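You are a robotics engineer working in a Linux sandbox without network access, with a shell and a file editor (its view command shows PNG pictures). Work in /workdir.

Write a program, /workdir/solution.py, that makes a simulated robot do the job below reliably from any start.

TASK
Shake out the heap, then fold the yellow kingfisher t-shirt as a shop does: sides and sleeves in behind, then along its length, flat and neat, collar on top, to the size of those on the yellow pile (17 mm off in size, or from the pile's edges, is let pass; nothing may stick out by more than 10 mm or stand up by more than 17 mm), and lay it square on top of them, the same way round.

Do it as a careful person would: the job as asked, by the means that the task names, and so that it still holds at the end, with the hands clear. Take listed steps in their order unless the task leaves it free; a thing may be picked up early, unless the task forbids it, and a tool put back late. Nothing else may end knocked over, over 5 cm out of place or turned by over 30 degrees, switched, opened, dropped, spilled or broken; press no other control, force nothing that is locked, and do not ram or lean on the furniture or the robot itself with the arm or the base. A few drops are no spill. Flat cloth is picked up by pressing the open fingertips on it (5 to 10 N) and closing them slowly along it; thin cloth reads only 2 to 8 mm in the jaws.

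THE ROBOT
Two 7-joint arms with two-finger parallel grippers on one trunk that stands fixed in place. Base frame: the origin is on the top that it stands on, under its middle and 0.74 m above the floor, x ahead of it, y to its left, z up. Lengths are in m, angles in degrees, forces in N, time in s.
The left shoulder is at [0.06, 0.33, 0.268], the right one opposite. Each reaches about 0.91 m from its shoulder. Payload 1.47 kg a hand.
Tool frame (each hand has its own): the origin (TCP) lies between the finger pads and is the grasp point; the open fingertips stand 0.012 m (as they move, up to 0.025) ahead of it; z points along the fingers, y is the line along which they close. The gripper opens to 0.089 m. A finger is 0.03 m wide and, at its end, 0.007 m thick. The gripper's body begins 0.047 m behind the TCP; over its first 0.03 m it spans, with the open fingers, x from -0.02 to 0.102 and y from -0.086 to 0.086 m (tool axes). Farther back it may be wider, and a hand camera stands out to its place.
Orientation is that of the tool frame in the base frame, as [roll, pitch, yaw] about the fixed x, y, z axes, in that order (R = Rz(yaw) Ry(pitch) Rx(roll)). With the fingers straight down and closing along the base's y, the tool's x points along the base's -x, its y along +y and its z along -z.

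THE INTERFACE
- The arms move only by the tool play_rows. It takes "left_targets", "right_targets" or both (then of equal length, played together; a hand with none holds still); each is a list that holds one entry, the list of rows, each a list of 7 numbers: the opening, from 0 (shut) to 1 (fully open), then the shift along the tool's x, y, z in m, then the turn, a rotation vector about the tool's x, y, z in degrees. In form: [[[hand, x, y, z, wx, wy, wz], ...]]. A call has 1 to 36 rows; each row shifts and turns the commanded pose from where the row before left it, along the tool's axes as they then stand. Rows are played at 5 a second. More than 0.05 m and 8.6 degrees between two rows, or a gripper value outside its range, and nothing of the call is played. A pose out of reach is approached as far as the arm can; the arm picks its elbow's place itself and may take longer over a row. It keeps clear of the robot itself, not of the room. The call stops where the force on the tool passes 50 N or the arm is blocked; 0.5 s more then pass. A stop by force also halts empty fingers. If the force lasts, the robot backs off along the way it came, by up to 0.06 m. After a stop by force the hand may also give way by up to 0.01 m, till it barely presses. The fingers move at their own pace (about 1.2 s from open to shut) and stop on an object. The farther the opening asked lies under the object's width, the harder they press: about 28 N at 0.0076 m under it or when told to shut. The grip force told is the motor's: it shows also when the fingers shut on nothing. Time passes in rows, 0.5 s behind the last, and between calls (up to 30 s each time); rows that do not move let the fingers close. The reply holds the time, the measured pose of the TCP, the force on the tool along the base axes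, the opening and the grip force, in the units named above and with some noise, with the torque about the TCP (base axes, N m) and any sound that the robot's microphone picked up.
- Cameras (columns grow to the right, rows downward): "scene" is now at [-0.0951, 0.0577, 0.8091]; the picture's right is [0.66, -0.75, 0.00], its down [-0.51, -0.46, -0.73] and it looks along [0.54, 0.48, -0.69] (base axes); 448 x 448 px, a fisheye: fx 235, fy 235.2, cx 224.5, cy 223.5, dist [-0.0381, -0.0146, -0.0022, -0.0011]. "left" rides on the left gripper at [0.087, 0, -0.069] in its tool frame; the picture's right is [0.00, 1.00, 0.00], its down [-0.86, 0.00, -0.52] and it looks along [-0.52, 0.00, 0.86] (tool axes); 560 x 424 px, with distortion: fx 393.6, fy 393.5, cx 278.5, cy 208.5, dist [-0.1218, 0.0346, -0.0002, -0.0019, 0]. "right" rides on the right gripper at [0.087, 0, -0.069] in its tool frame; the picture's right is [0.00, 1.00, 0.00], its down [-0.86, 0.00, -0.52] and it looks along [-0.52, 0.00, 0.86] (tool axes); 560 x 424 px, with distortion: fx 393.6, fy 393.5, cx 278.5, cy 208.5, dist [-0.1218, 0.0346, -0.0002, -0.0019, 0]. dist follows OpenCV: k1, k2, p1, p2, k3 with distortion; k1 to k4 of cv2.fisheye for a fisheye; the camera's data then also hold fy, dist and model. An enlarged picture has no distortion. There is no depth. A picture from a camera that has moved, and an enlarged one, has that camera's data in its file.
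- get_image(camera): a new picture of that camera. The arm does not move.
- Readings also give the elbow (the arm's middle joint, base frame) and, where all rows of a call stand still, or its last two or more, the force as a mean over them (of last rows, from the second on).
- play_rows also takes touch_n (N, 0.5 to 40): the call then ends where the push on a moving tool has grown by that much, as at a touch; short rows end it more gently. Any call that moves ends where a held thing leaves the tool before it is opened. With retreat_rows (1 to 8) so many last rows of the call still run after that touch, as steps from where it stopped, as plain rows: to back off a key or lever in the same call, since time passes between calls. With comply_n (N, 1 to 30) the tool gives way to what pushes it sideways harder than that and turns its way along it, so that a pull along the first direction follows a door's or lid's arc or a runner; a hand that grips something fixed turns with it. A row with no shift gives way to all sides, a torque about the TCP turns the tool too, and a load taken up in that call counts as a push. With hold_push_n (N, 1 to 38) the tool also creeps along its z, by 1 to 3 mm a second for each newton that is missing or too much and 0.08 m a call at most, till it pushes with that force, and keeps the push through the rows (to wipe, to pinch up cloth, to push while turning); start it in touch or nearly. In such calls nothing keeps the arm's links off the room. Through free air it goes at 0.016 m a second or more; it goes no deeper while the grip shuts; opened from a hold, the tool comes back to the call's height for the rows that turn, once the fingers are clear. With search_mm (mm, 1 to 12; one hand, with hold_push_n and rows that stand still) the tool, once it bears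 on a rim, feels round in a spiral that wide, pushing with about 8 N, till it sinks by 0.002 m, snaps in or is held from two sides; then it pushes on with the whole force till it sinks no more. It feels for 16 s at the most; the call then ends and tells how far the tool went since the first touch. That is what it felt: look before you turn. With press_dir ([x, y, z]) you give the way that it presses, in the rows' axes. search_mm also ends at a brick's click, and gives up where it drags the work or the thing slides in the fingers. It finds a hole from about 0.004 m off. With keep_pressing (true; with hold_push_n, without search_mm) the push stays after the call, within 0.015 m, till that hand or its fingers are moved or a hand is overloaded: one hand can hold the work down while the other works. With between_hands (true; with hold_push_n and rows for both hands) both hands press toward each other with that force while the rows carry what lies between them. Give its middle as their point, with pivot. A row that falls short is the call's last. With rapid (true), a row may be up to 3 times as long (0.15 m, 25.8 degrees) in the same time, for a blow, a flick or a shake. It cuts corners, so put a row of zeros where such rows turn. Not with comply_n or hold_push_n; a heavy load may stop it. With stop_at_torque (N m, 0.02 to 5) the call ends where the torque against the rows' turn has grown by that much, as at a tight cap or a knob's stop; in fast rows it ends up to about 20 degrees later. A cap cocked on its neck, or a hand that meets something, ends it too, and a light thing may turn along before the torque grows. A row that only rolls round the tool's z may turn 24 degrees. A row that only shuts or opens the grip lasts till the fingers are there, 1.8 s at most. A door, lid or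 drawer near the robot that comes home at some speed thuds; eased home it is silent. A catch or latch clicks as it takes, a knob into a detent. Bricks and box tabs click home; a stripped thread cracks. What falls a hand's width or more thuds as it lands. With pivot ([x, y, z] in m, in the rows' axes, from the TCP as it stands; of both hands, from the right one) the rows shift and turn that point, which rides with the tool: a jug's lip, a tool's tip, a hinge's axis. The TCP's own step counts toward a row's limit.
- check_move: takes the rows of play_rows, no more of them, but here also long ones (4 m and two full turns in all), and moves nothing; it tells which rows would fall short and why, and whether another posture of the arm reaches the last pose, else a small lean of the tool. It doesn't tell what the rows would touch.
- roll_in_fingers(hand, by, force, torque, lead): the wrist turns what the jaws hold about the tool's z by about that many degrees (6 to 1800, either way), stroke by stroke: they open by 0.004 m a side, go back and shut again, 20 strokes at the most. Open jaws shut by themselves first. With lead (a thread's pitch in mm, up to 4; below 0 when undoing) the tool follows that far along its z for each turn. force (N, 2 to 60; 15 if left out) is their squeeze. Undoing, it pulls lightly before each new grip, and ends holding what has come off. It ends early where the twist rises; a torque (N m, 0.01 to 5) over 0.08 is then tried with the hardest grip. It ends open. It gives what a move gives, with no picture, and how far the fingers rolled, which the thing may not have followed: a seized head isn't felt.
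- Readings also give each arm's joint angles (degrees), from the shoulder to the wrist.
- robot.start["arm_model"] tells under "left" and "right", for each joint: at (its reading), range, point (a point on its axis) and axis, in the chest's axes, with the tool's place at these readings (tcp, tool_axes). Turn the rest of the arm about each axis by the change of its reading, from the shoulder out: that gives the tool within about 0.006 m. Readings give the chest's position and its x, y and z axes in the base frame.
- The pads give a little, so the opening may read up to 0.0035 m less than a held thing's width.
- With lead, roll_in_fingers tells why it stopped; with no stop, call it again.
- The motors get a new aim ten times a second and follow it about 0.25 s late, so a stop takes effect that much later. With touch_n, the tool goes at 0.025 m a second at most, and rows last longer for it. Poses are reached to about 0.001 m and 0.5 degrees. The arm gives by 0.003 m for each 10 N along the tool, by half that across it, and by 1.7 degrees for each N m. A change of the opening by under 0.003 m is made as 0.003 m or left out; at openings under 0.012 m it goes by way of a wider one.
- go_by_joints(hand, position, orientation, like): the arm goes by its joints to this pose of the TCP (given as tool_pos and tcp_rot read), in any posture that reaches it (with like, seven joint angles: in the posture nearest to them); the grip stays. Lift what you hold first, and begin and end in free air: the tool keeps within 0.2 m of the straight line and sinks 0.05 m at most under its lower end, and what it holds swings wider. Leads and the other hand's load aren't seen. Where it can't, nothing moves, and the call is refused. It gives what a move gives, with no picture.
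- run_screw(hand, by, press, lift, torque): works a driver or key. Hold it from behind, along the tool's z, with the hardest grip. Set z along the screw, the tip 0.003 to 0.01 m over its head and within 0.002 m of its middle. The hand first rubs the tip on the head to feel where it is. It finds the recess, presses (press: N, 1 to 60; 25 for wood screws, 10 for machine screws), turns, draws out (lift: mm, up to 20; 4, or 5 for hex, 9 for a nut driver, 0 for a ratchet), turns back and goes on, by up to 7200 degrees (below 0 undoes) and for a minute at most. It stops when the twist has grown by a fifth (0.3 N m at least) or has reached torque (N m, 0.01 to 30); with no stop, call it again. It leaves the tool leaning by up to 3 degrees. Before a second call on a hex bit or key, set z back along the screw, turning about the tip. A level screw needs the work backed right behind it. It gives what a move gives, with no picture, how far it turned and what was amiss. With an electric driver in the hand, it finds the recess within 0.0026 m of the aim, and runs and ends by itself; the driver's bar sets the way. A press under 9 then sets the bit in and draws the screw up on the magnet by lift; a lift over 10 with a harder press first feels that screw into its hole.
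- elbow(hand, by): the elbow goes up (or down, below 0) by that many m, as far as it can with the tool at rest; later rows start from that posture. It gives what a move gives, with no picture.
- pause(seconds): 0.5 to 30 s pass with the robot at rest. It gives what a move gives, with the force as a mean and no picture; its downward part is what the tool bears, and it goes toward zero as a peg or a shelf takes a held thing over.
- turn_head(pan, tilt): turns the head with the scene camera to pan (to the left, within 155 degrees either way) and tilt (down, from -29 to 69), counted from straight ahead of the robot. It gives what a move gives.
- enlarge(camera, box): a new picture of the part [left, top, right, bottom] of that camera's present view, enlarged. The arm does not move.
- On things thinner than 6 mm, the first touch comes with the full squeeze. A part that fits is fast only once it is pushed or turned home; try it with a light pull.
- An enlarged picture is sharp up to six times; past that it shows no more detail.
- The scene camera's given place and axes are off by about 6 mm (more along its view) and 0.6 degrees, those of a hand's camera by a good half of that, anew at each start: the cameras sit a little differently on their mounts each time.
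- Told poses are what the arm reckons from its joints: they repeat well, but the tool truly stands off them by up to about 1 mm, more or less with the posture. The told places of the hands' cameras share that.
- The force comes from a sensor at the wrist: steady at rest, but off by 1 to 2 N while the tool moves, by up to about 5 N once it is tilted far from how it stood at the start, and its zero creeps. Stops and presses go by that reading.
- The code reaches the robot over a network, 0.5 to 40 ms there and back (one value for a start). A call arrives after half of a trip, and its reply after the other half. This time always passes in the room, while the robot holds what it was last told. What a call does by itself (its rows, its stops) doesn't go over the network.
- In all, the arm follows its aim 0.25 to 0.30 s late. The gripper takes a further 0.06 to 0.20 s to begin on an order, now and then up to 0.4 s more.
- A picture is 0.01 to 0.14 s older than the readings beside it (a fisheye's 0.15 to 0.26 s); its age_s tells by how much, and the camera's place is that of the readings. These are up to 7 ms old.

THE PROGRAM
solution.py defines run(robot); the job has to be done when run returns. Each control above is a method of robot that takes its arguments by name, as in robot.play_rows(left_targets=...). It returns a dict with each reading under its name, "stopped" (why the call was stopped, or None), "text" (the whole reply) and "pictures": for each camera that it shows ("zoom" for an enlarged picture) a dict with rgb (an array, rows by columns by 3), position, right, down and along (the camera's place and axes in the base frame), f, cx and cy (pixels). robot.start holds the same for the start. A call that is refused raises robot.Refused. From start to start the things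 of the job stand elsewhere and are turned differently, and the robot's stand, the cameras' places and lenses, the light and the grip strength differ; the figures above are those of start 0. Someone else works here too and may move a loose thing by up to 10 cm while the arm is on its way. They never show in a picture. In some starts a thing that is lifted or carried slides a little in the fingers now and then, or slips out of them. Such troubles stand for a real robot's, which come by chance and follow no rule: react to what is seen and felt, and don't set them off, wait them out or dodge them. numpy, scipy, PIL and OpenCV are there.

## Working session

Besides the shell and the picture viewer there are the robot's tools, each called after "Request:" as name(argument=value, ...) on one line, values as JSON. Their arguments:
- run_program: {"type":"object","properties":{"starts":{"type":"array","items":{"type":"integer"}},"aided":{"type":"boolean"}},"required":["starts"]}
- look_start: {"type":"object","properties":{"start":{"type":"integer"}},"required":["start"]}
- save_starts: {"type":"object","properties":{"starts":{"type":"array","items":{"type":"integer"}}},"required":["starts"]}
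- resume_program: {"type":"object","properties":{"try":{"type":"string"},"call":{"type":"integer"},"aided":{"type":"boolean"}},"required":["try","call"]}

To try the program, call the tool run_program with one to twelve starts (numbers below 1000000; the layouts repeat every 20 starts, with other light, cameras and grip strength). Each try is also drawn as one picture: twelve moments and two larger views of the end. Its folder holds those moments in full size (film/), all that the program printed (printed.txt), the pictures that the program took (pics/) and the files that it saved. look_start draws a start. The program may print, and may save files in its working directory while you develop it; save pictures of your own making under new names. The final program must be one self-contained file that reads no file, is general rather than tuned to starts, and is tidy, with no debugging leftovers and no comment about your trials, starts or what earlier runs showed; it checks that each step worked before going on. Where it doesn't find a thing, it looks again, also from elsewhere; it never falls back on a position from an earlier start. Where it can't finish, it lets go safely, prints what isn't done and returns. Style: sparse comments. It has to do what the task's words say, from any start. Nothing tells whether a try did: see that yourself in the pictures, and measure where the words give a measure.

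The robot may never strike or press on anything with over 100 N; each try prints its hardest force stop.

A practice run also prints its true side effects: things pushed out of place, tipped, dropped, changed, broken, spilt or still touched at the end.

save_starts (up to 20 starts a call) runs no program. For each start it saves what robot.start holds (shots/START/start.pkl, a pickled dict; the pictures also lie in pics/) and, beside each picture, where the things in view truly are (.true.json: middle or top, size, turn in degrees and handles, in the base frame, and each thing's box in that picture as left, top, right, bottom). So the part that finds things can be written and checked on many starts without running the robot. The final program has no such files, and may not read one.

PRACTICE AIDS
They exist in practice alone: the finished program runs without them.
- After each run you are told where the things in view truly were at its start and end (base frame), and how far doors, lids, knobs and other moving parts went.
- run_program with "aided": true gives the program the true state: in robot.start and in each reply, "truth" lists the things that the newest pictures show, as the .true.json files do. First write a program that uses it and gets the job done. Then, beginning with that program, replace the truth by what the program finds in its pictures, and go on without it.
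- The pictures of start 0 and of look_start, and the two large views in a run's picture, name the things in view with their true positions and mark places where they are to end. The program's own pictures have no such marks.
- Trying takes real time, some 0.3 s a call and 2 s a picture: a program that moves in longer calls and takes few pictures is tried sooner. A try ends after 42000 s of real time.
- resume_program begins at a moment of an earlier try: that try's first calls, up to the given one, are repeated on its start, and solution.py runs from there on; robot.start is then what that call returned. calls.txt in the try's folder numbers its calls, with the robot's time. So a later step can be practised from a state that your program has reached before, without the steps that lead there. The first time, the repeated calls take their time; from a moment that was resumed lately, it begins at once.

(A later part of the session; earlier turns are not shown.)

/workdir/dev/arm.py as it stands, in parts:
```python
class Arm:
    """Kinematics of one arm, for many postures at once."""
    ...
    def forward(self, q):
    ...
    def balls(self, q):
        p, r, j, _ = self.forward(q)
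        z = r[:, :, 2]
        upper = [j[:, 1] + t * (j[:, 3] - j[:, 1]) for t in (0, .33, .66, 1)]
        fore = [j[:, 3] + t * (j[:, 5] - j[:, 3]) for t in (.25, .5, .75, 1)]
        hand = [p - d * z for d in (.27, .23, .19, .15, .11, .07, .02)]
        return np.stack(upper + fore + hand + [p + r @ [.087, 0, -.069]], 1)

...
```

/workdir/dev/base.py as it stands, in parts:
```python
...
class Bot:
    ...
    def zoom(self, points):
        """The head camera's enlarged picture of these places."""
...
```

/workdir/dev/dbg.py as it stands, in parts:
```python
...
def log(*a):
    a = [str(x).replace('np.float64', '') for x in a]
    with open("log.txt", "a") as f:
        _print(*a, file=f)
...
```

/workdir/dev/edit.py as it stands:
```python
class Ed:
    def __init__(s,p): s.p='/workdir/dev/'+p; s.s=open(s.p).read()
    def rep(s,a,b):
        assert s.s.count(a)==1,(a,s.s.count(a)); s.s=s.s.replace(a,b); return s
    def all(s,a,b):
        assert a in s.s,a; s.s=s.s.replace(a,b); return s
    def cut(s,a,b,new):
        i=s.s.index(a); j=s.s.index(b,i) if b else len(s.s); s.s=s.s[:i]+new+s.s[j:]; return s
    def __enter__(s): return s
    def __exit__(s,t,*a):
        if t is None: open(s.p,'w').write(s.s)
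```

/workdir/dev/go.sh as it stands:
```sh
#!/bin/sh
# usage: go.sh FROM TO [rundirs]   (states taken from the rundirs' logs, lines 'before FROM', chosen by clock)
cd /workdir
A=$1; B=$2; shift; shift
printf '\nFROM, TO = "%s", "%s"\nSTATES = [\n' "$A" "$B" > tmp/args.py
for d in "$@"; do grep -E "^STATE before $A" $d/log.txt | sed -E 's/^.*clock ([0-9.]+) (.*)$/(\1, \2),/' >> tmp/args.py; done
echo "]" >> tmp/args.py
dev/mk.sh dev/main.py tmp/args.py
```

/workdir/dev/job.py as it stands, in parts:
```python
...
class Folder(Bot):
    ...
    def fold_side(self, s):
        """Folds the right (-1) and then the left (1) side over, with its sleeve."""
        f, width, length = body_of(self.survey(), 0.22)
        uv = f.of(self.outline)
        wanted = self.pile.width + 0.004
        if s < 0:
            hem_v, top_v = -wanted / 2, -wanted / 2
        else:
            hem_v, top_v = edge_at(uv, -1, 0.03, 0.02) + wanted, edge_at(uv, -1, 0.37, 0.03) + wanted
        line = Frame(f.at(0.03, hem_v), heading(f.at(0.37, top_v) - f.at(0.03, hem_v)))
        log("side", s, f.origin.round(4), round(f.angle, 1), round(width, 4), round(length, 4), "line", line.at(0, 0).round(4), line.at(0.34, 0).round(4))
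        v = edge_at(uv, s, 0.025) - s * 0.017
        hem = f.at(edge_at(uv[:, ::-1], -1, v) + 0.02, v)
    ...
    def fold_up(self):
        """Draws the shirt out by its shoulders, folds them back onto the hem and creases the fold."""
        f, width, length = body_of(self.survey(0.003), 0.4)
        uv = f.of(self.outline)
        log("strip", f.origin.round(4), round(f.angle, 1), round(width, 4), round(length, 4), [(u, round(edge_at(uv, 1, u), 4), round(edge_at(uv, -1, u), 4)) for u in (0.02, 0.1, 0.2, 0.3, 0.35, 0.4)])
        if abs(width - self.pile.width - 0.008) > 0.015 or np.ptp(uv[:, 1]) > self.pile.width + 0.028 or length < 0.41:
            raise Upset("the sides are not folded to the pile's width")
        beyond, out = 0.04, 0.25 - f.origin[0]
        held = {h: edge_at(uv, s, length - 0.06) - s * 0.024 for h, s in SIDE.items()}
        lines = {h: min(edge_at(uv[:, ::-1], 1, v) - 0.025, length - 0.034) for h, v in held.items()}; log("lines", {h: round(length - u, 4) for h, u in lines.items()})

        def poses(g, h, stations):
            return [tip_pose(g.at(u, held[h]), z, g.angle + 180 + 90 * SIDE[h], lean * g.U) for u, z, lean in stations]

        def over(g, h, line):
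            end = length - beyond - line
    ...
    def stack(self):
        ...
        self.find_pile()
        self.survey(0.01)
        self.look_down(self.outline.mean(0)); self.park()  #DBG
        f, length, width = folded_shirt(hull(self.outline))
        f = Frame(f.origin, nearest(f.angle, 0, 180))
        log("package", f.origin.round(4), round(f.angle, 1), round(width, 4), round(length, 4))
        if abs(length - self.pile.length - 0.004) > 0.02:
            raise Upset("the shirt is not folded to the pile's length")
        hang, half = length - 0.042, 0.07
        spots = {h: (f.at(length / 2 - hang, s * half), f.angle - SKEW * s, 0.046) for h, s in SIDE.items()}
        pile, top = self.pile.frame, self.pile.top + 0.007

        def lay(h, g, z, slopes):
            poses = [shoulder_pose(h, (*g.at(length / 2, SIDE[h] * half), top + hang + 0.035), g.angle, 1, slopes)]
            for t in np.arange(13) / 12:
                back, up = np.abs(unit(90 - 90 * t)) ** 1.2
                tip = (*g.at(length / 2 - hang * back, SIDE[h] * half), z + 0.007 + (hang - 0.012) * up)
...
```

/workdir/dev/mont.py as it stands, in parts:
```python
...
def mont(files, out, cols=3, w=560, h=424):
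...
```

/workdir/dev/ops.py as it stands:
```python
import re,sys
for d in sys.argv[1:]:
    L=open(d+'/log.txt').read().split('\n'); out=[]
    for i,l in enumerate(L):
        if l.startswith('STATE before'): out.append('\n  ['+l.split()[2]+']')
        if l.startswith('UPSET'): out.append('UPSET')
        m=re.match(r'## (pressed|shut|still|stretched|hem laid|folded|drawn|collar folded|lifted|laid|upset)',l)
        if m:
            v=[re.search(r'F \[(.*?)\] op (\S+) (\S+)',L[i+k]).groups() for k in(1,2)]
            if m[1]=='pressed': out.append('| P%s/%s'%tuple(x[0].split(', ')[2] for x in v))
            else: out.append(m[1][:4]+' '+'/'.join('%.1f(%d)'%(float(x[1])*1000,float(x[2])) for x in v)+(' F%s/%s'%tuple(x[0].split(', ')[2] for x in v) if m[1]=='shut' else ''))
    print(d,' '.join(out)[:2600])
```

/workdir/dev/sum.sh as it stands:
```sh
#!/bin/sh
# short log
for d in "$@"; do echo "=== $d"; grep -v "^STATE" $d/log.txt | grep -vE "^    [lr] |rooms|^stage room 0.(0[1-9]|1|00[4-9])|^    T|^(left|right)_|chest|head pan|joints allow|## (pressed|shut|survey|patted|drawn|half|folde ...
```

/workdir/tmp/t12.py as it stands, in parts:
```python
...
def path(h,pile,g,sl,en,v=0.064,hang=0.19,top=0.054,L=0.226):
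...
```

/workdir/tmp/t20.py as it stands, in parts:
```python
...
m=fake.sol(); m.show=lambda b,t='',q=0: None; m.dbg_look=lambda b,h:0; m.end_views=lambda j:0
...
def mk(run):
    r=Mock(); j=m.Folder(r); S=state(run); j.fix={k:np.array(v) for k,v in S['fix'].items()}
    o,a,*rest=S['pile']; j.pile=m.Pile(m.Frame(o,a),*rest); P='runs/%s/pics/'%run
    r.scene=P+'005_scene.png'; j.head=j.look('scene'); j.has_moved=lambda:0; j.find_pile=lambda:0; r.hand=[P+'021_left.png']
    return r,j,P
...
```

View /workdir/tmp/m.jpg

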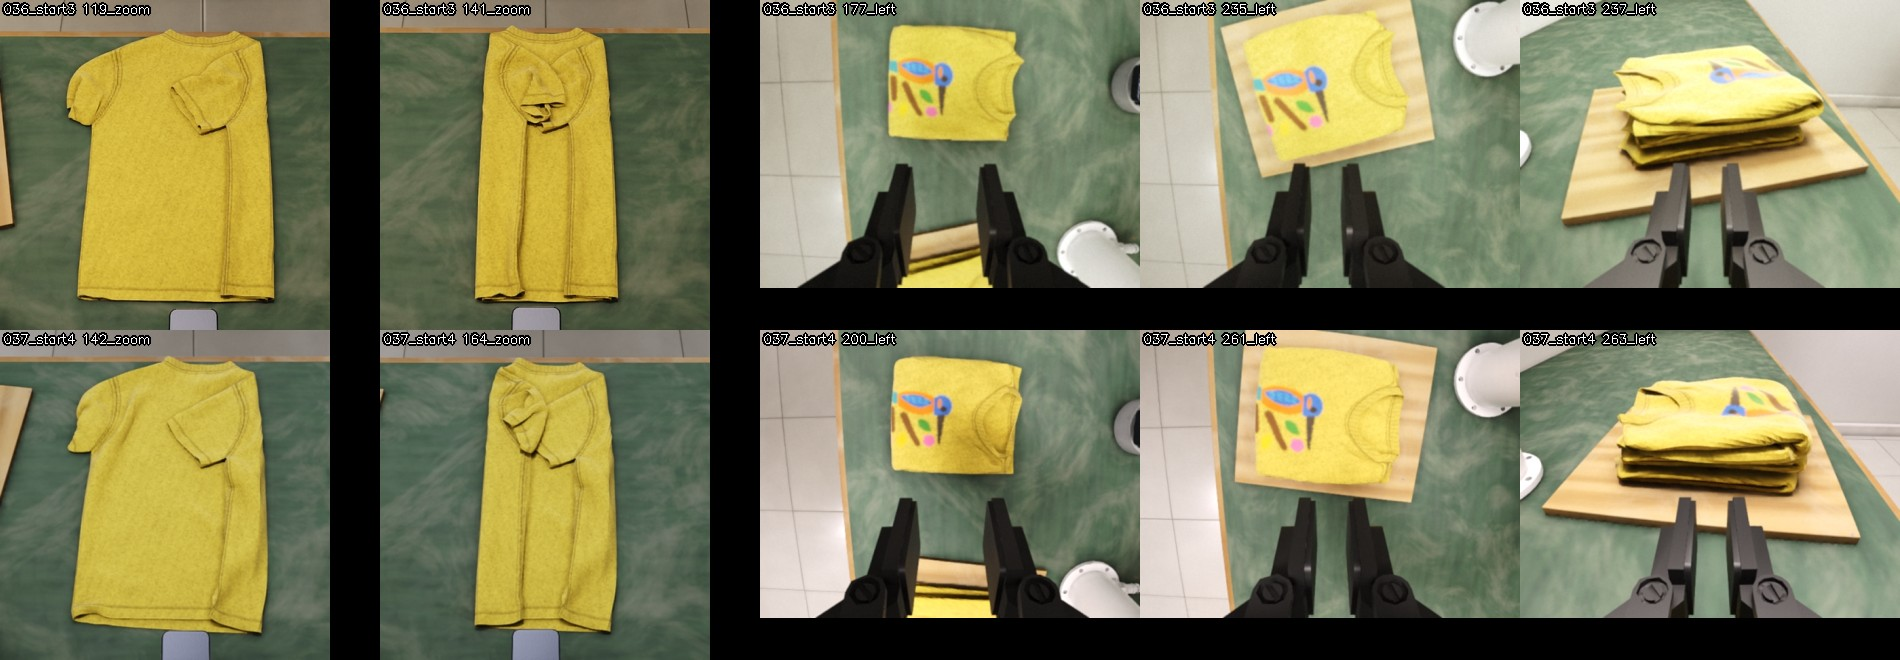

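```bash
cd /workdir && python3 - <<'E'
import sys; sys.path.insert(0,'dev')
from edit import Ed
with Ed('job.py') as e:
    e.rep("wanted = self.pile.width + 0.004","wanted = self.pile.width - 0.002")
    e.rep("if abs(width - self.pile.width - 0.008) > 0.015 or np.ptp(uv[:, 1]) > self.pile.width + 0.028","if abs(width - self.pile.width - 0.005) > 0.014 or np.ptp(uv[:, 1]) > self.pile.width + 0.026")
    e.rep("beyond, out = 0.04, 0.25","beyond, out = 0.047, 0.25")
    e.rep("hang, half = length - 0.042, 0.07","hang, half = length - 0.042, self.pile.width / 2 - 0.023")
E
dev/go.sh spread views; python3 -c "import ast;ast.parse(open('/workdir/solution.py').read())"
```

```text
(no output)
```

Request:
run_program(starts=[210,112,204,200], aided=true)

```text
start 210: the program ran to its end; ended at 422 s after 220 calls; force stops 0; side effects: none; picture: runs/038_start210/film.png
truly, at the start (base frame, m): yellow kingfisher t-shirt middle [0.299, 0.087, 0.032], its own corners (two of the hem, then the upper outer ends) [[0.295, 0.166, 0.001], [0.304, 0.094, 0.001], [0.201, 0.038, 0.001], [0.376, 0.142, 0.001]], the middle of its top edge [0.277, 0.003, 0.005], 20% lying open; folded yellow t-shirt middle [0.334, 0.391, 0.043], turned 84.0 degrees; folded yellow t-shirt middle [0.324, 0.394, 0.022], turned 82.0 degrees; shirt ware board middle [0.328, 0.387, 0.006], turned 83.0 degrees
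truly, at the end (base frame, m): yellow kingfisher t-shirt middle [0.353, 0.384, 0.065], its own corners (two of the hem, then the upper outer ends) [[0.246, 0.38, 0.058], [0.254, 0.423, 0.068], [0.396, 0.373, 0.061], [0.367, 0.424, 0.069]], the middle of its top edge [0.229, 0.384, 0.059], 27% lying open; folded yellow t-shirt middle [0.334, 0.392, 0.043], turned 84.0 degrees; folded yellow t-shirt middle [0.324, 0.394, 0.022], turned 82.0 degrees; shirt ware board middle [0.328, 0.387, 0.006], turned 83.0 degrees

start 112: the program ran to its end; ended at 426 s after 227 calls; force stops 0; side effects: none; picture: runs/038_start112/film.png
truly, at the start (base frame, m): yellow kingfisher t-shirt middle [0.299, 0.087, 0.032], its own corners (two of the hem, then the upper outer ends) [[0.295, 0.166, 0.001], [0.304, 0.094, 0.001], [0.201, 0.038, 0.001], [0.376, 0.142, 0.001]], the middle of its top edge [0.277, 0.003, 0.005], 20% lying open; folded yellow t-shirt middle [0.358, 0.388, 0.043], turned 88.0 degrees; folded yellow t-shirt middle [0.348, 0.387, 0.022], turned 85.0 degrees; shirt ware board middle [0.353, 0.384, 0.006], turned 87.0 degrees
truly, at the end (base frame, m): yellow kingfisher t-shirt middle [0.373, 0.386, 0.065], its own corners (two of the hem, then the upper outer ends) [[0.291, 0.383, 0.064], [0.256, 0.428, 0.061], [0.392, 0.444, 0.063], [0.343, 0.401, 0.067]], the middle of its top edge [0.258, 0.414, 0.061], 27% lying open; folded yellow t-shirt middle [0.358, 0.388, 0.043], turned 88.0 degrees; folded yellow t-shirt middle [0.348, 0.387, 0.022], turned 85.0 degrees; shirt ware board middle [0.353, 0.384, 0.006], turned 87.0 degrees

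start 204: the program ran to its end; ended at 202 s after 130 calls; force stops 0; side effects: none; picture: runs/038_start204/film.png
truly, at the start (base frame, m): yellow kingfisher t-shirt middle [0.299, 0.087, 0.032], its own corners (two of the hem, then the upper outer ends) [[0.295, 0.166, 0.001], [0.304, 0.094, 0.001], [0.201, 0.038, 0.001], [0.376, 0.142, 0.001]], the middle of its top edge [0.277, 0.003, 0.005], 20% lying open; folded yellow t-shirt middle [0.34, 0.399, 0.043], turned 84.0 degrees; folded yellow t-shirt middle [0.33, 0.401, 0.022], turned 82.0 degrees; shirt ware board middle [0.334, 0.395, 0.006], turned 83.0 degrees
truly, at the end (base frame, m): yellow kingfisher t-shirt middle [0.333, -0.037, 0.005], its own corners (two of the hem, then the upper outer ends) [[0.099, -0.176, 0.009], [0.127, 0.133, 0.009], [0.474, 0.176, 0.002], [0.368, -0.234, 0.008]], the middle of its top edge [0.538, -0.057, 0.002], 92% lying open

start 200: the program ran to its end; ended at 402 s after 211 calls; force stops 0; side effects: none; picture: runs/038_start200/film.png
truly, at the start (base frame, m): yellow kingfisher t-shirt middle [0.281, 0.093, 0.032], its own corners (two of the hem, then the upper outer ends) [[0.285, 0.014, 0.001], [0.276, 0.086, 0.001], [0.379, 0.142, 0.001], [0.204, 0.038, 0.001]], the middle of its top edge [0.303, 0.177, 0.005], 21% lying open; folded yellow t-shirt middle [0.368, 0.393, 0.043], turned 86.0 degrees; folded yellow t-shirt middle [0.358, 0.394, 0.022], turned 84.0 degrees; shirt ware board middle [0.363, 0.389, 0.006], turned 85.0 degrees
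truly, at the end (base frame, m): yellow kingfisher t-shirt middle [0.381, 0.395, 0.064], its own corners (two of the hem, then the upper outer ends) [[0.283, 0.381, 0.065], [0.272, 0.437, 0.061], [0.406, 0.371, 0.061], [0.407, 0.399, 0.065]], the middle of its top edge [0.267, 0.395, 0.055], 28% lying open; folded yellow t-shirt middle [0.368, 0.393, 0.043], turned 86.0 degrees; folded yellow t-shirt middle [0.358, 0.394, 0.022], turned 84.0 degrees; shirt ware board middle [0.363, 0.389, 0.006], turned 85.0 degrees
```

```bash
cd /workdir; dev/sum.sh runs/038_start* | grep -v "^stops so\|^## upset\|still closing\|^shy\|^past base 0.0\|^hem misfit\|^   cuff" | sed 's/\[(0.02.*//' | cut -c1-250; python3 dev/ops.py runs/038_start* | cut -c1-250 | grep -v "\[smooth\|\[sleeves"
```

```text
=== runs/038_start112
pile [0.358  0.3878] -0.8 [0.2203 0.1782 0.047 ]
## stretched 0.255 t=62.6 
cuff print share 0.028106309304312634
## cuffs laid t=71.1 
flat? [ 0.3929 -0.2012] 80.5 0.2514 [0.4267 0.4081]
print share 0.0
## hem laid t=101.6 
stage room -0.003 
print share 0.010456819486590666
## hem laid t=133.3 
flat? [ 0.0989 -0.014 ] -4.8 0.3143 [0.4433 0.4397]
side -1 [ 0.0988 -0.0143] -4.8 0.315 0.4426 line [ 0.1213 -0.1046] [ 0.4601 -0.133 ]
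CURLED
past base 16.99279904376239
side 1 [0.1012 0.0242] -7.0 0.2441 0.4407 line [0.1379 0.0772] [0.4747 0.0305]
CURLED
MISS ['right']
strip [ 0.0988 -0.0045] -8.4 0.1806 0.4398 
lines {'left': (0.034), 'right': (0.0374)}
pile [0.3586 0.3876] -1.9 [0.2199 0.1788 0.047 ]
package [ 0.3231 -0.0359] -9.5 0.1849 0.2215
stage room -0.002 
REPORT pile [0.358, 0.388, 0.043] 88.0 corners [[104.0, 88.0], [-101.0, 82.0], [-86.0, -79.0], [99.0, -95.0]] neck [-102.   26.] own [[-65.0, -7.0], [-104.0, 38.0], [34.0, 58.0], [-14.0, 17.0]] top 0.097 centre [14.  0.] 0.068
REPORT pile [0.358, 0.388, 0.043] 88.0 corners [[106.0, 88.0], [-102.0, 83.0], [-89.0, -86.0], [105.0, -96.0]] neck [-101.   22.] own [[-67.0, -7.0], [-103.0, 36.0], [32.0, 57.0], [-15.0, 12.0]] top 0.085 centre [15. -1.] 0.065
over [ 0.0001  0.0034 -0.0011  0.0098] 0.0274418131923976
FAULTS []
=== runs/038_start200
pile [0.3677 0.3942] -3.0 [0.2242 0.182  0.043 ]
## stretched 0.240 t=63.1 
cuff print share 0.01108365690081186
## cuffs laid t=71.1 
flat? [0.3901 0.1262] -70.7 0.2814 [0.3515 0.3968]
print share 0.011390124487240822
## hem laid t=97.9 
flat? [ 0.1067 -0.0196] -5.8 0.3253 [0.4401 0.4426]
side -1 [ 0.1065 -0.0198] -5.7 0.3257 0.4426 line [ 0.1274 -0.1123] [ 0.4657 -0.1464]
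CURLED
past base 23.10381444726803
side 1 [0.1094 0.018 ] -5.9 0.2502 0.4403 line [0.145  0.0704] [0.4829 0.0333]
clearance 0.06328244707013639
MISS ['right']
strip [ 0.1045 -0.0129] -5.6 0.1897 0.4431 
lines {'left': (0.0359), 'right': (0.0345)}
pile [0.3681 0.3943] -3.8 [0.2217 0.1811 0.044 ]
package [ 0.3334 -0.0271] -8.1 0.1942 0.2212
REPORT pile [0.368, 0.393, 0.043] 86.0 corners [[108.0, -83.0], [100.0, 100.0], [-99.0, 93.0], [-85.0, -83.0]] neck [-104.   -7.] own [[-84.0, -17.0], [-99.0, 37.0], [39.0, -19.0], [38.0, 9.0]] top 0.09 centre [13.  3.] 0.066
REPORT pile [0.368, 0.393, 0.043] 86.0 corners [[103.0, 99.0], [-99.0, 93.0], [-85.0, -85.0], [110.0, -85.0]] neck [-101.   -5.] own [[-84.0, -18.0], [-99.0, 37.0], [39.0, -19.0], [38.0, 9.0]] top 0.081 centre [13.  3.] 0.064
over [0.004  0.0145 0.0063 0.0101] 0.03082648690400955
FAULTS []
=== runs/038_start204
pile [0.3389 0.3974] -5.2 [0.2208 0.1808 0.046 ]
## stretched 0.255 t=63.3 
cuff print share 0.028899851079672374
## cuffs laid t=71.2 
flat? [ 0.3587 -0.1267] 53.7 0.371 [0.3459 0.2616]
print share 0.0
## hem laid t=100.2 
stage room 0.000 
print share 0.012099428463957704
## hem laid t=130.9 
flat? [ 0.1024 -0.0262] -1.9 0.3123 [0.453  0.4362]
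side -1 [ 0.1023 -0.0259] -2.0 0.3124 0.4529 line [ 0.1291 -0.1163] [ 0.4689 -0.1284]
CURLED
past base 24.780311480350733
STOPPED clock: 164.6
left hand out of reach, approached as far as the arm can: row 3 (row 3: the arm would meet the other arm; short by 0.013 m and 0.0 degrees)
stopped in row 4 (left hand): the arm was blocked (arm near the other arm); the commanded pose is now the measured one
UPSET in right a move was stopped (stopped in row 4 (left hand): the arm was blocked (arm near the other arm); the commanded pose is now the measured one)
side -1 [ 0.1024 -0.0262] -1.9 0.3126 0.453 line [ 0.1294 -0.1166] [ 0.4692 -0.1279]
CURLED
past base 24.707980750279997
STOPPED clock: 180.1
left hand out of reach, approached as far as the arm can: row 3 (row 3: the arm would meet the other arm; short by 0.013 m and 0.0 degrees)
stopped in row 4 (left hand): the arm was blocked (arm near the other arm); the commanded pose is now the measured one
UPSET in right a move was stopped (stopped in row 4 (left hand): the arm was blocked (arm near the other arm); the commanded pose is now the measured one)
side -1 [ 0.1024 -0.026 ] -2.0 0.3125 0.453 line [ 0.1293 -0.1164] [ 0.469  -0.1282]
CURLED
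past base 24.58016403761487
UPSET in right row 1 steps farther than a row can; nothing moved
GAVE UP row 1 steps farther than a row can; nothing moved
=== runs/038_start210
pile [0.3343 0.3897] -5.1 [0.2202 0.1791 0.045 ]
## stretched 0.239 t=61.5 
cuff print share 0.03629643234308279
## cuffs laid t=69.2 
flat? [ 0.3073 -0.0876] 30.5 0.3402 [0.3039 0.2618]
print share 0.0
## hem laid t=99.2 
stage room -0.003 
print share 0.010863470703672554
## hem laid t=131.4 
flat? [ 0.103  -0.0211] -4.2 0.308 [0.4461 0.4363]
side -1 [ 0.1029 -0.0213] -4.2 0.3081 0.4461 line [ 0.1264 -0.1118] [ 0.4655 -0.1365]
past base 21.192188157817846
side 1 [0.1069 0.0115] -4.5 0.2433 0.4444 line [0.1411 0.0643] [0.4793 0.0293]
clearance 0.04824721293259362
strip [ 0.1033 -0.0206] -5.9 0.1763 0.4435 
lines {'left': (0.0367), 'right': (0.0349)}
pile [0.3339 0.3895] -4.8 [0.2219 0.1804 0.044 ]
package [ 0.3341 -0.0277] -6.1 0.1816 0.2161
REPORT pile [0.334, 0.391, 0.043] 84.0 corners [[101.0, 92.0], [-92.0, 83.0], [-85.0, -84.0], [105.0, -79.0]] neck [-106.  -16.] own [[-85.0, -22.0], [-84.0, 24.0], [60.0, -15.0], [30.0, 37.0]] top 0.099 centre [18. -4.] 0.068
REPORT pile [0.334, 0.392, 0.043] 84.0 corners [[104.0, 91.0], [-92.0, 82.0], [-85.0, -86.0], [110.0, -81.0]] neck [-104.  -19.] own [[-86.0, -21.0], [-83.0, 22.0], [64.0, -12.0], [29.0, 35.0]] top 0.091 centre [20. -6.] 0.065
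over [0.0031 0.0035 0.0029 0.0081] 0.03175393974355613
FAULTS []
runs/038_start112 
  [spread] | P4.4/3.6 shut 2.4(11)/2.4(7) F8.3/9.3 stre 2.4(12)/2.7(8) | P4.4/3.3 shut 2.4(5)/2.7(28) F8.3/10.6 hem  2.0(4)/2.4(27) | P7.1/2.8 shut 2.4(27)/2.0(26) F4.4/5.4 hem  2.0(27)/2.0(26) 
  [right] | P3.3/7.2 shut 2.7(27)/2.4(27) F7.3/10.7 fold 2.7(28)/2.4(27) 
  [left] | P5.7/4.3 shut 3.2(12)/0.0(18) F9.8/7.1 | P9.8/1.7 shut 3.2(12)/2.7(5) F9.6/9.9 fold 2.7(12)/2.7(5) 
  [up] | P3.2/4.7 shut 3.2(7)/2.4(3) F7.7/8.8 draw 2.7(6)/2.4(2) coll 2.7(5)/2.4(2) 
  [stack] | P5.9/3.3 shut 7.6(16)/3.6(27) F20.9/13.6 lift 6.4(13)/3.2(28) laid 5.2(27)/3.2(28) 
runs/038_start200 
  [spread] | P4.3/3.3 shut 2.4(7)/2.8(8) F8.1/9.9 stre 2.8(7)/2.8(8) | P5.2/3.1 shut 2.8(9)/2.4(14) F11.1/9.9 hem  2.8(9)/2.4(14) 
  [right] | P4.1/6.8 shut 2.4(10)/4.0(22) F7.5/10.7 fold 2.4(10)/3.6(22) 
  [left] | P4.7/4.5 stil 2.4(16)/0.0(2) stil 2.4(16)/0.0(1) shut 2.4(16)/0.0(1) F9.9/4.8 | P9.7/3.1 shut 2.4(16)/2.8(4) F9.8/8.3 fold 2.0(16)/2.8(4) 
  [up] | P4.5/3.6 stil 2.8(4)/4.0(7) stil 2.8(5)/4.0(7) shut 2.8(5)/4.0(7) F8.6/5.7 draw 2.4(3)/4.0(7) coll 2.4(4)/3.6(6) 
  [stack] | P5.0/3.7 shut 6.4(16)/6.4(14) F16.0/15.9 lift 5.6(14)/4.8(22) laid 5.6(14)/4.8(22) 
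runs/038_start204 
  [spread] | P3.8/3.8 shut 2.0(19)/2.0(9) F7.9/9.9 stre 2.0(19)/2.4(11) | P2.7/3.6 shut 2.0(19)/2.0(24) F11.5/8.2 hem  2.0(19)/2.0(24) | P3.4/4.9 shut 2.0(15)/2.4(18) F8.7/5.9 hem  2.0(15)/2.0(17) 
  [right] UPSET upse 30.0(0)/36.4(0) 
  [right] UPSET upse 30.0(0)/35.1(0) 
  [right] | P0.0/0.6 UPSET upse 30.0(0)/36.4(0)
runs/038_start210 
  [spread] | P4.8/5.2 shut 2.0(21)/2.5(9) F8.3/7.9 stre 2.0(21)/2.5(9) | P4.6/3.6 shut 2.7(24)/2.7(28) F12.4/10.7 hem  2.5(24)/2.5(27) | P2.9/2.5 shut 2.0(27)/2.0(24) F4.9/5.4 hem  1.5(27)/2.0(24) 
  [right] | P4.2/6.5 shut 2.5(27)/2.0(27) F7.3/10.1 fold 2.5(28)/2.0(27) 
  [left] | P5.1/4.8 shut 2.0(28)/2.5(28) F8.9/8.2 fold 2.0(27)/2.5(28) 
  [up] | P3.4/2.4 shut 2.7(12)/2.5(9) F8.5/8.2 draw 2.7(11)/2.5(8) coll 2.7(11)/2.5(8) 
  [stack] | P2.6/4.4 shut 4.5(27)/5.3(19) F15.6/17.9 lift 4.0(28)/4.7(18) laid 3.5(27)/4.7(18) 
```

```bash
cd /workdir && cat > dev/ends.py <<'E'
# montage per run: flat, half, strip, package(top), final top, final side
import sys,glob,re,os
sys.path.insert(0,'/workdir/dev'); import mont,cv2
ims=[]
for d in sys.argv[1:]:
    fs=sorted(glob.glob(d+'/pics/*.png')); kind=[f[:-4].split('_')[-1] for f in fs]
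    sv=[fs[i+1] for i in range(len(fs)-1) if kind[i]=='scene' and kind[i+1]=='zoom'][1:]
    lefts=[f for f,k in zip(fs,kind) if k=='left']
    pk=[f for f in lefts if f>sv[-1]][:1]
    row=sv[-5:-2]+pk+lefts[-3:-1]
    for f in (row+[row[-1]]*6)[:6]:
        im=cv2.imread(f); cv2.putText(im,f[5:].replace('pics/','').replace('_start','/')[:-4],(2,22),0,0.7,(0,0,255),2); ims.append(im)
mont.mont(ims,'tmp/m.jpg',6,320,270)
E
python3 dev/ends.py runs/038_start112 runs/038_start200 runs/038_start210; grep -A14 "^STOPPED clock: 164.6" runs/038_start204/log.txt | cut -c1-200 | grep -E "^left|^right_(tool|joint|elbow)|stopped"; grep -B3 "^STOPPED clock: 164.6" runs/038_start204/log.txt | cut -c1-200; grep -A4 "## upset" runs/038_start204/log.txt | head -3| cut -c1-200
```

```text
left_tool_pos: [0.15, -0.1634, 0.1056]
left_tcp_rot: [-177.7, 0.0, 22.6]
left_ft_force: [-1.3, -0.6, -0.2]
left_wrist_torque: [0.1, -0.13, -0.01]
left_opening: 0.03
left_grasp_force: 0.0
left_joint angles: [24.3, 30.9, 60.9, 115.4, -32.3, 55.4, 124.7]
left_elbow: [0.1981, 0.217, 0.506]
left hand out of reach, approached as far as the arm can: row 3 (row 3: the arm would meet the other arm; short by 0.013 m and 0.0 degrees)
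right_tool_pos: [0.4335, -0.2099, 0.1046]
   rooms [0.041 0.066 0.044]
   rooms [0.029 0.055 0.019]
stage room 0.019 {'left': ([0.0, 23.0, 75.0, 121.0, -27.0, 56.0, 113.0], (0.0)), 'right': ([-7.0, -9.0, 25.0, 140.0, 5.0, 49.0, 9.0], (0.0))}
STOPPED clock: 164.6
## upset t=164.6 real=2179 stop=stopped in row 4 (left hand): the arm was blocked (arm near the other arm); the commanded pose is now the measured one
    l [0.15, -0.1634, 0.1056] [203.0, -1.0, 2.0] F [-1.3, -0.6, -0.2] op 0.03 0.0 elb 0.1981 [24.3, 30.9, 60.9, 115.4, -32.3, 55.4, 124.7]
    r [0.4335, -0.2099, 0.1046] [185.0, -0.0, 2.0] F [-0.3, -0.2, -0.1] op 0.0364 0.1 elb 0.092 [-5.3, -3.6, 22.5, 143.3, 5.1, 39.8, 8.3]
```

View /workdir/tmp/m.jpg

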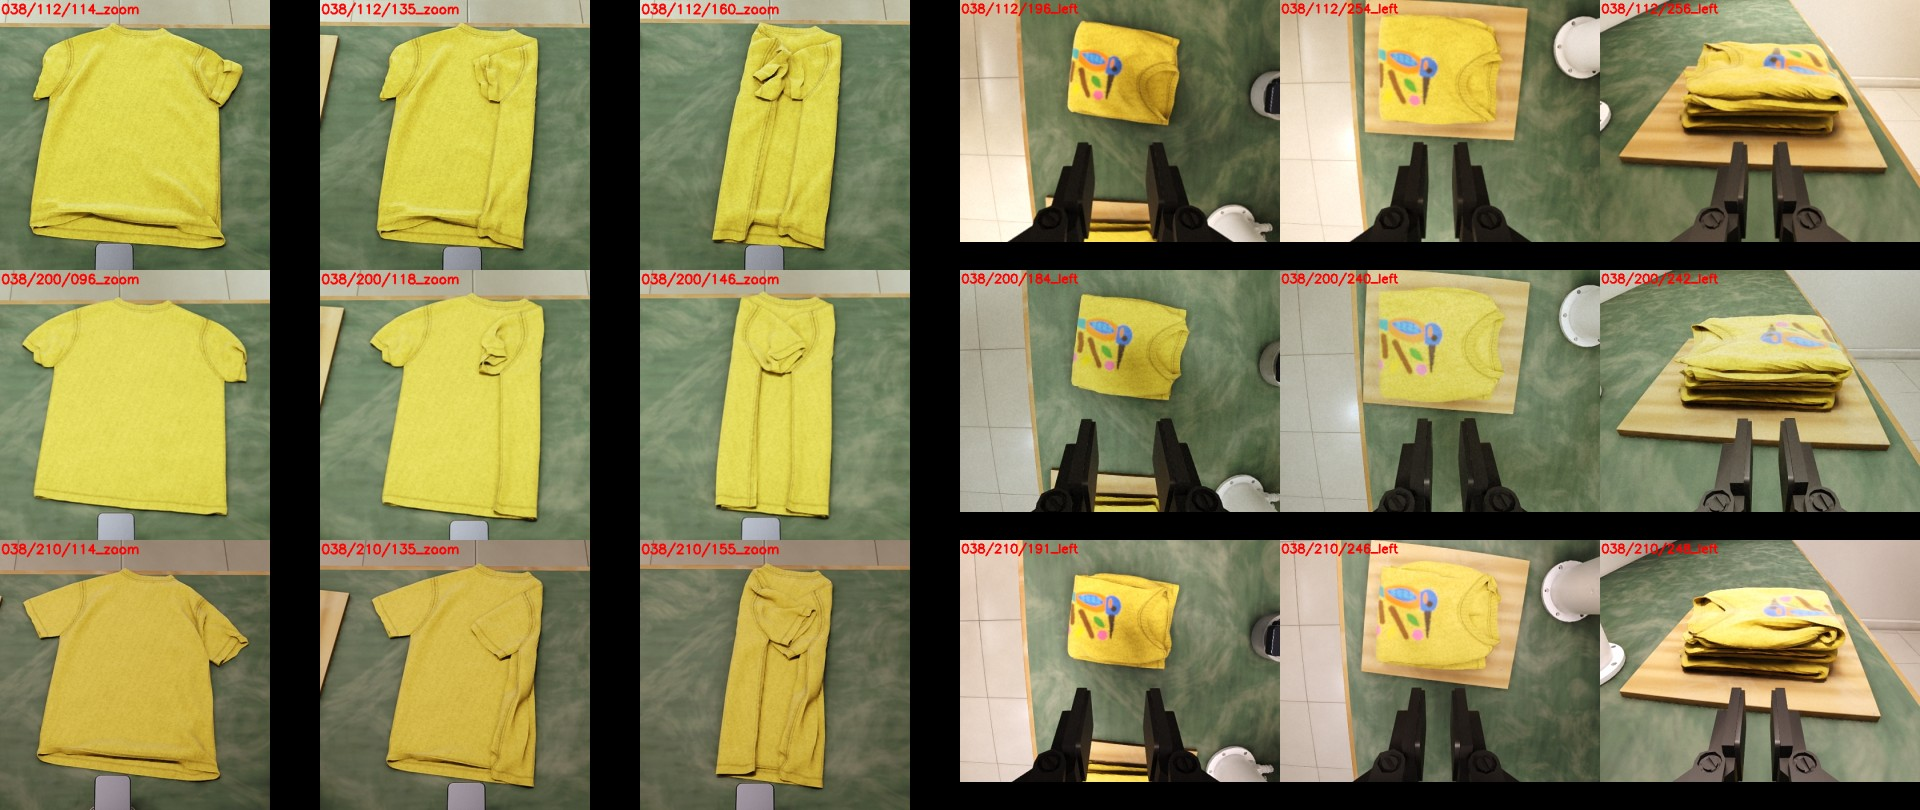

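```bash
cd /workdir && python3 - <<'E'
import sys,glob; sys.path.insert(0,'dev'); import mont,cv2
ims=[]
for d in ('038_start210','038_start112','038_start204','033_start10'):
    z=sorted(glob.glob(f'runs/{d}/pics/*zoom.png'))[4:]
    for f in [z[k] for k in (0,1,3,4,6,7)]:
        im=cv2.imread(f); cv2.putText(im,f[5:].replace('pics/','').replace('_start','/')[:-4],(2,22),0,0.7,(0,0,255),2); ims.append(im)
mont.mont(ims,'tmp/m.jpg',6,310,290)
E
```

```text
(no output)
```

View /workdir/tmp/m.jpg

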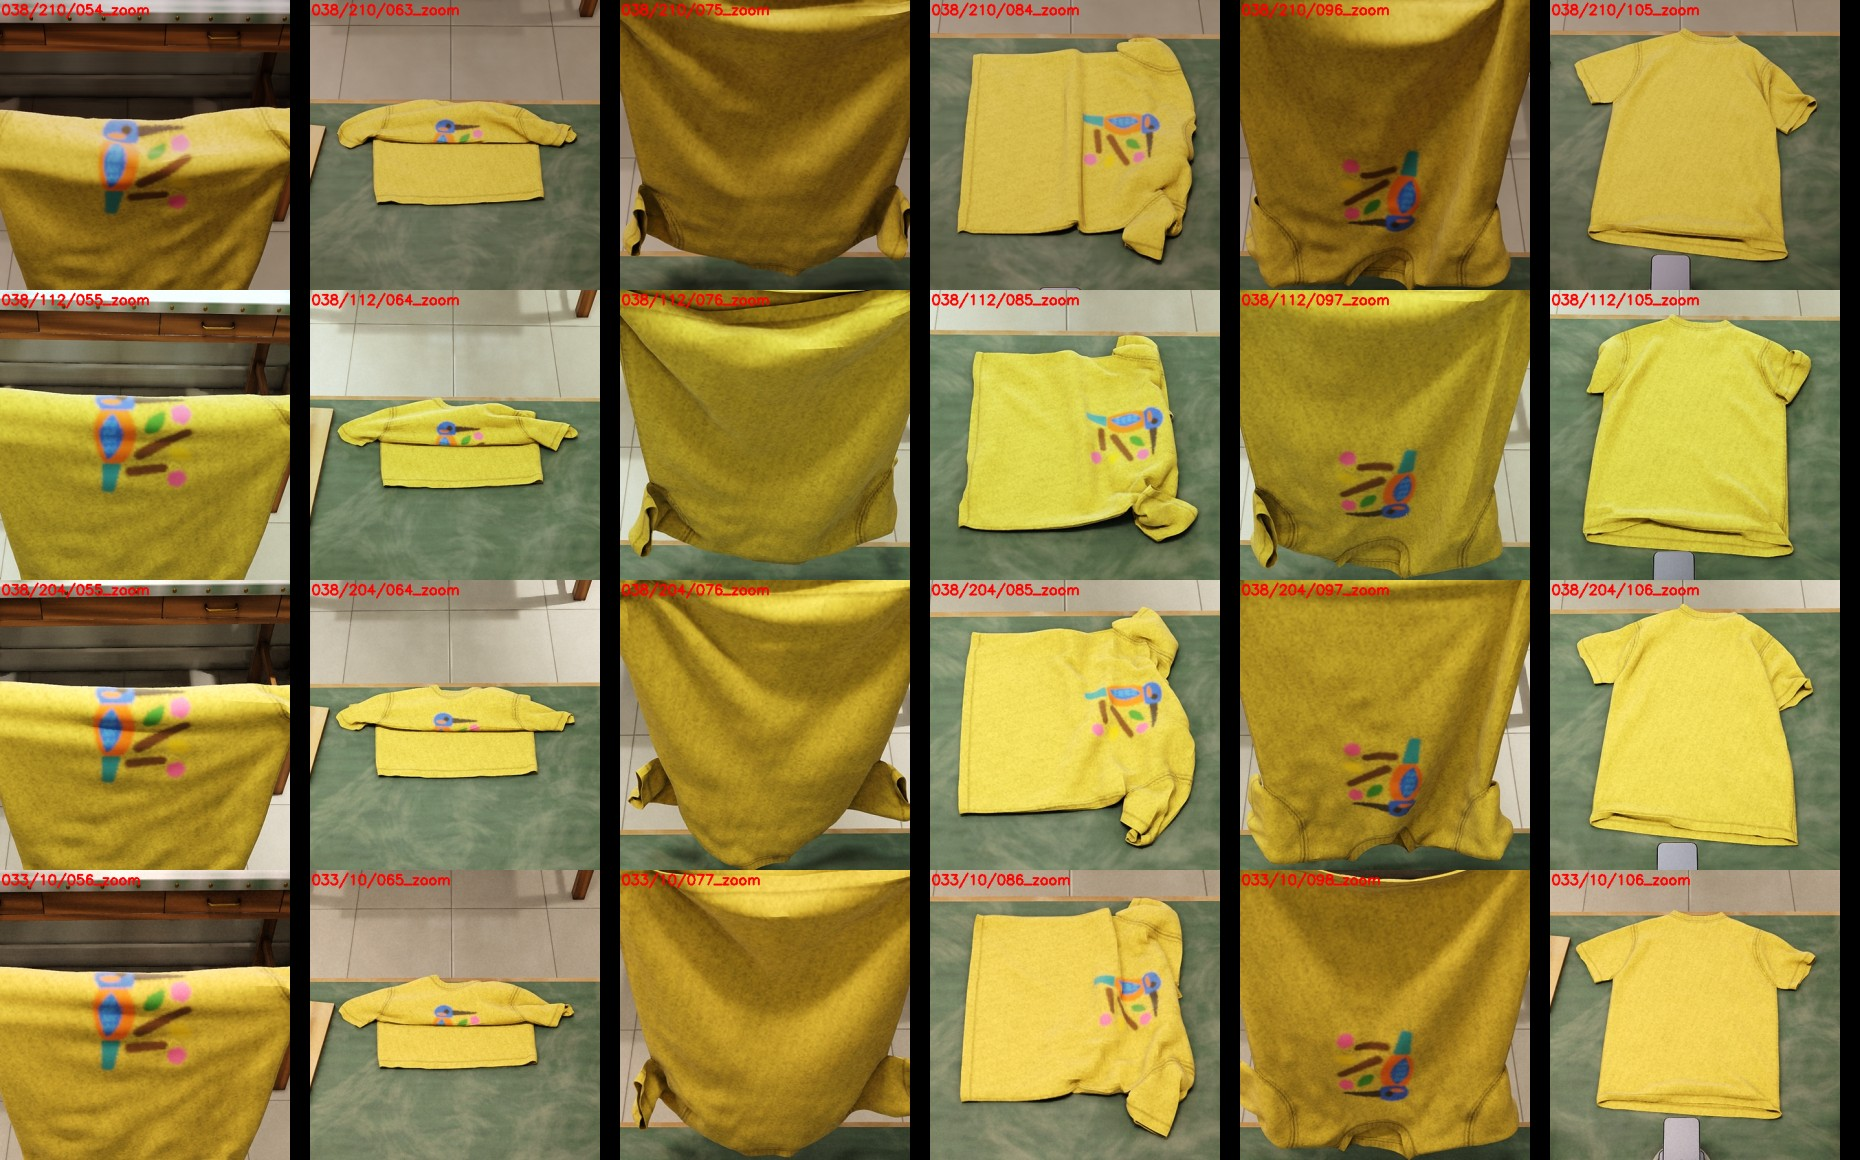

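```bash
cd /workdir && cat > tmp/t27.py <<'E'
import sys,re; sys.path.insert(0,'/workdir/tmp')
from t20 import *
r,j,P=mk('038_start204')
def near(ql,qr,tag):
    a=j.arms['left'].balls(np.array([ql]))[0]; b=j.arms['right'].balls(np.array([qr]))[0]
    d=np.linalg.norm(a[:,None]-b[None],axis=2)-m.Arm.RADII[:,None]-m.Arm.RADII
    o=np.argsort(d.ravel())[:3]; print(tag,'tcp',j.arms['left'].forward(np.array([ql]))[0][0].round(3),[(int(k//16),int(k%16),float(d.ravel()[k].round(3))) for k in o],'qr',qr, 'ql',ql)
for run in ('038_start204','032_start10'):
    L=open(f'runs/{run}/log.txt').read().split('\n')
    for i,l in enumerate(L):
        if l.startswith('## upset') and 'blocked' in l:
            q=[eval(re.findall(r'\[[^\[]*\]',L[i+k])[-1]) for k in (1,2)]; near(*q,run+' BLOCK')
for run in ('038_start210','038_start200','038_start112','032_start6','033_start10'):
    L=open(f'runs/{run}/log.txt').read().split('\n'); on=0
    for i,l in enumerate(L):
        if l.startswith('STATE before right'): on=1
        if on and l.startswith('## shut'):
            q=[eval(re.findall(r'\[[^\[]*\]',L[i+k])[-1]) for k in (1,2)]; near(*q,run+' ok'); break
E
python3 tmp/t27.py; grep -B3 "^STOPPED clock: 170.6" runs/032_start10/log.txt | cut -c1-200;  grep -A12 "^STOPPED clock: 180.1" runs/038_start204/log.txt | grep -E "left_tool|left_tcp"; grep -A12 "^STOPPED clock: 170.6" runs/032_start10/log.txt | grep -E "left_tool|left_tcp"; ls runs/038_start204/pics | tail -12 | tr '\n' ' '
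```

```text
038_start204 BLOCK tcp [ 0.15  -0.164  0.106] [(8, 5, 0.043), (8, 1, 0.053), (9, 1, 0.056)] qr [-5.3, -3.6, 22.5, 143.3, 5.1, 39.8, 8.3] ql [24.3, 30.9, 60.9, 115.4, -32.3, 55.4, 124.7]
038_start204 BLOCK tcp [ 0.151 -0.162  0.105] [(8, 5, 0.045), (8, 1, 0.054), (9, 1, 0.058)] qr [-5.2, -3.5, 22.3, 143.2, 5.4, 39.8, 7.9] ql [24.0, 31.0, 61.0, 115.6, -32.4, 55.3, 124.6]
032_start10 BLOCK tcp [ 0.112 -0.178  0.057] [(8, 1, 0.028), (9, 0, 0.03), (10, 0, 0.033)] qr [11.1, -4.7, -0.7, 156.0, 4.5, 26.7, 39.5] ql [34.9, 37.9, 54.6, 113.3, -39.3, 53.2, 107.5]
032_start10 BLOCK tcp [ 0.113 -0.178  0.058] [(8, 1, 0.029), (9, 0, 0.032), (10, 0, 0.033)] qr [10.8, -5.1, -0.8, 157.2, 5.5, 25.9, 38.4] ql [34.7, 37.4, 54.7, 113.7, -39.3, 52.7, 107.9]
032_start10 BLOCK tcp [ 0.112 -0.178  0.061] [(8, 1, 0.028), (9, 0, 0.031), (10, 0, 0.032)] qr [10.6, -5.5, -0.2, 156.3, 4.6, 27.2, 39.7] ql [34.5, 37.4, 55.1, 113.4, -38.8, 53.3, 107.2]
038_start210 ok tcp [ 0.115 -0.169  0.027] [(9, 0, 0.043), (8, 0, 0.043), (8, 1, 0.048)] qr [15.1, -2.7, 0.0, 161.8, 6.2, 18.4, 43.4] ql [35.7, 39.0, 51.0, 116.3, -41.0, 47.6, 128.3]
038_start200 ok tcp [ 0.117 -0.172  0.026] [(8, 1, 0.04), (9, 0, 0.04), (8, 0, 0.041)] qr [13.4, 4.8, 0.5, 151.3, 8.3, 22.9, 4.8] ql [36.0, 39.5, 50.8, 115.5, -41.2, 47.9, 128.4]
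038_start112 ok tcp [ 0.112 -0.164  0.026] [(8, 1, 0.043), (9, 0, 0.044), (8, 0, 0.045)] qr [16.7, 4.8, 0.4, 151.4, 7.3, 22.6, 7.9] ql [35.7, 38.4, 51.2, 117.2, -41.0, 47.7, 123.9]
032_start6 ok tcp [ 0.124 -0.158  0.027] [(8, 1, 0.051), (9, 0, 0.053), (8, 0, 0.054)] qr [11.3, 5.7, 0.6, 151.2, 6.1, 20.4, 39.8] ql [33.3, 38.0, 52.2, 118.3, -42.5, 47.7, 107.9]
033_start10 ok tcp [ 0.114 -0.156  0.027] [(9, 0, 0.052), (8, 0, 0.052), (8, 1, 0.052)] qr [11.0, 4.8, 0.7, 152.0, 6.0, 21.0, 39.9] ql [34.6, 37.3, 51.7, 119.0, -41.5, 47.0, 118.9]
   rooms [0.034 0.05  0.057]
   rooms [0.017 0.041 0.026]
stage room 0.017 {'left': ([0.0, 23.0, 75.0, 121.0, -27.0, 56.0, 87.0], (0.0)), 'right': ([11.0, -18.0, 0.0, 149.0, -0.0, 49.0, 44.0], (0.0))}
STOPPED clock: 170.6
left_tool_pos: [0.1502, -0.1629, 0.1048]
left_tcp_rot: [-177.7, 0.1, 22.5]
left_tool_pos: [0.1122, -0.1778, 0.0567]
left_tcp_rot: [-176.9, 0.1, -3.3]
138_scene.json 138_scene.png 139_zoom.json 139_zoom.png 143_zoom.json 143_zoom.png 145_right.json 145_right.png 146_left.json 146_left.png 148_scene.json 148_scene.png 
```

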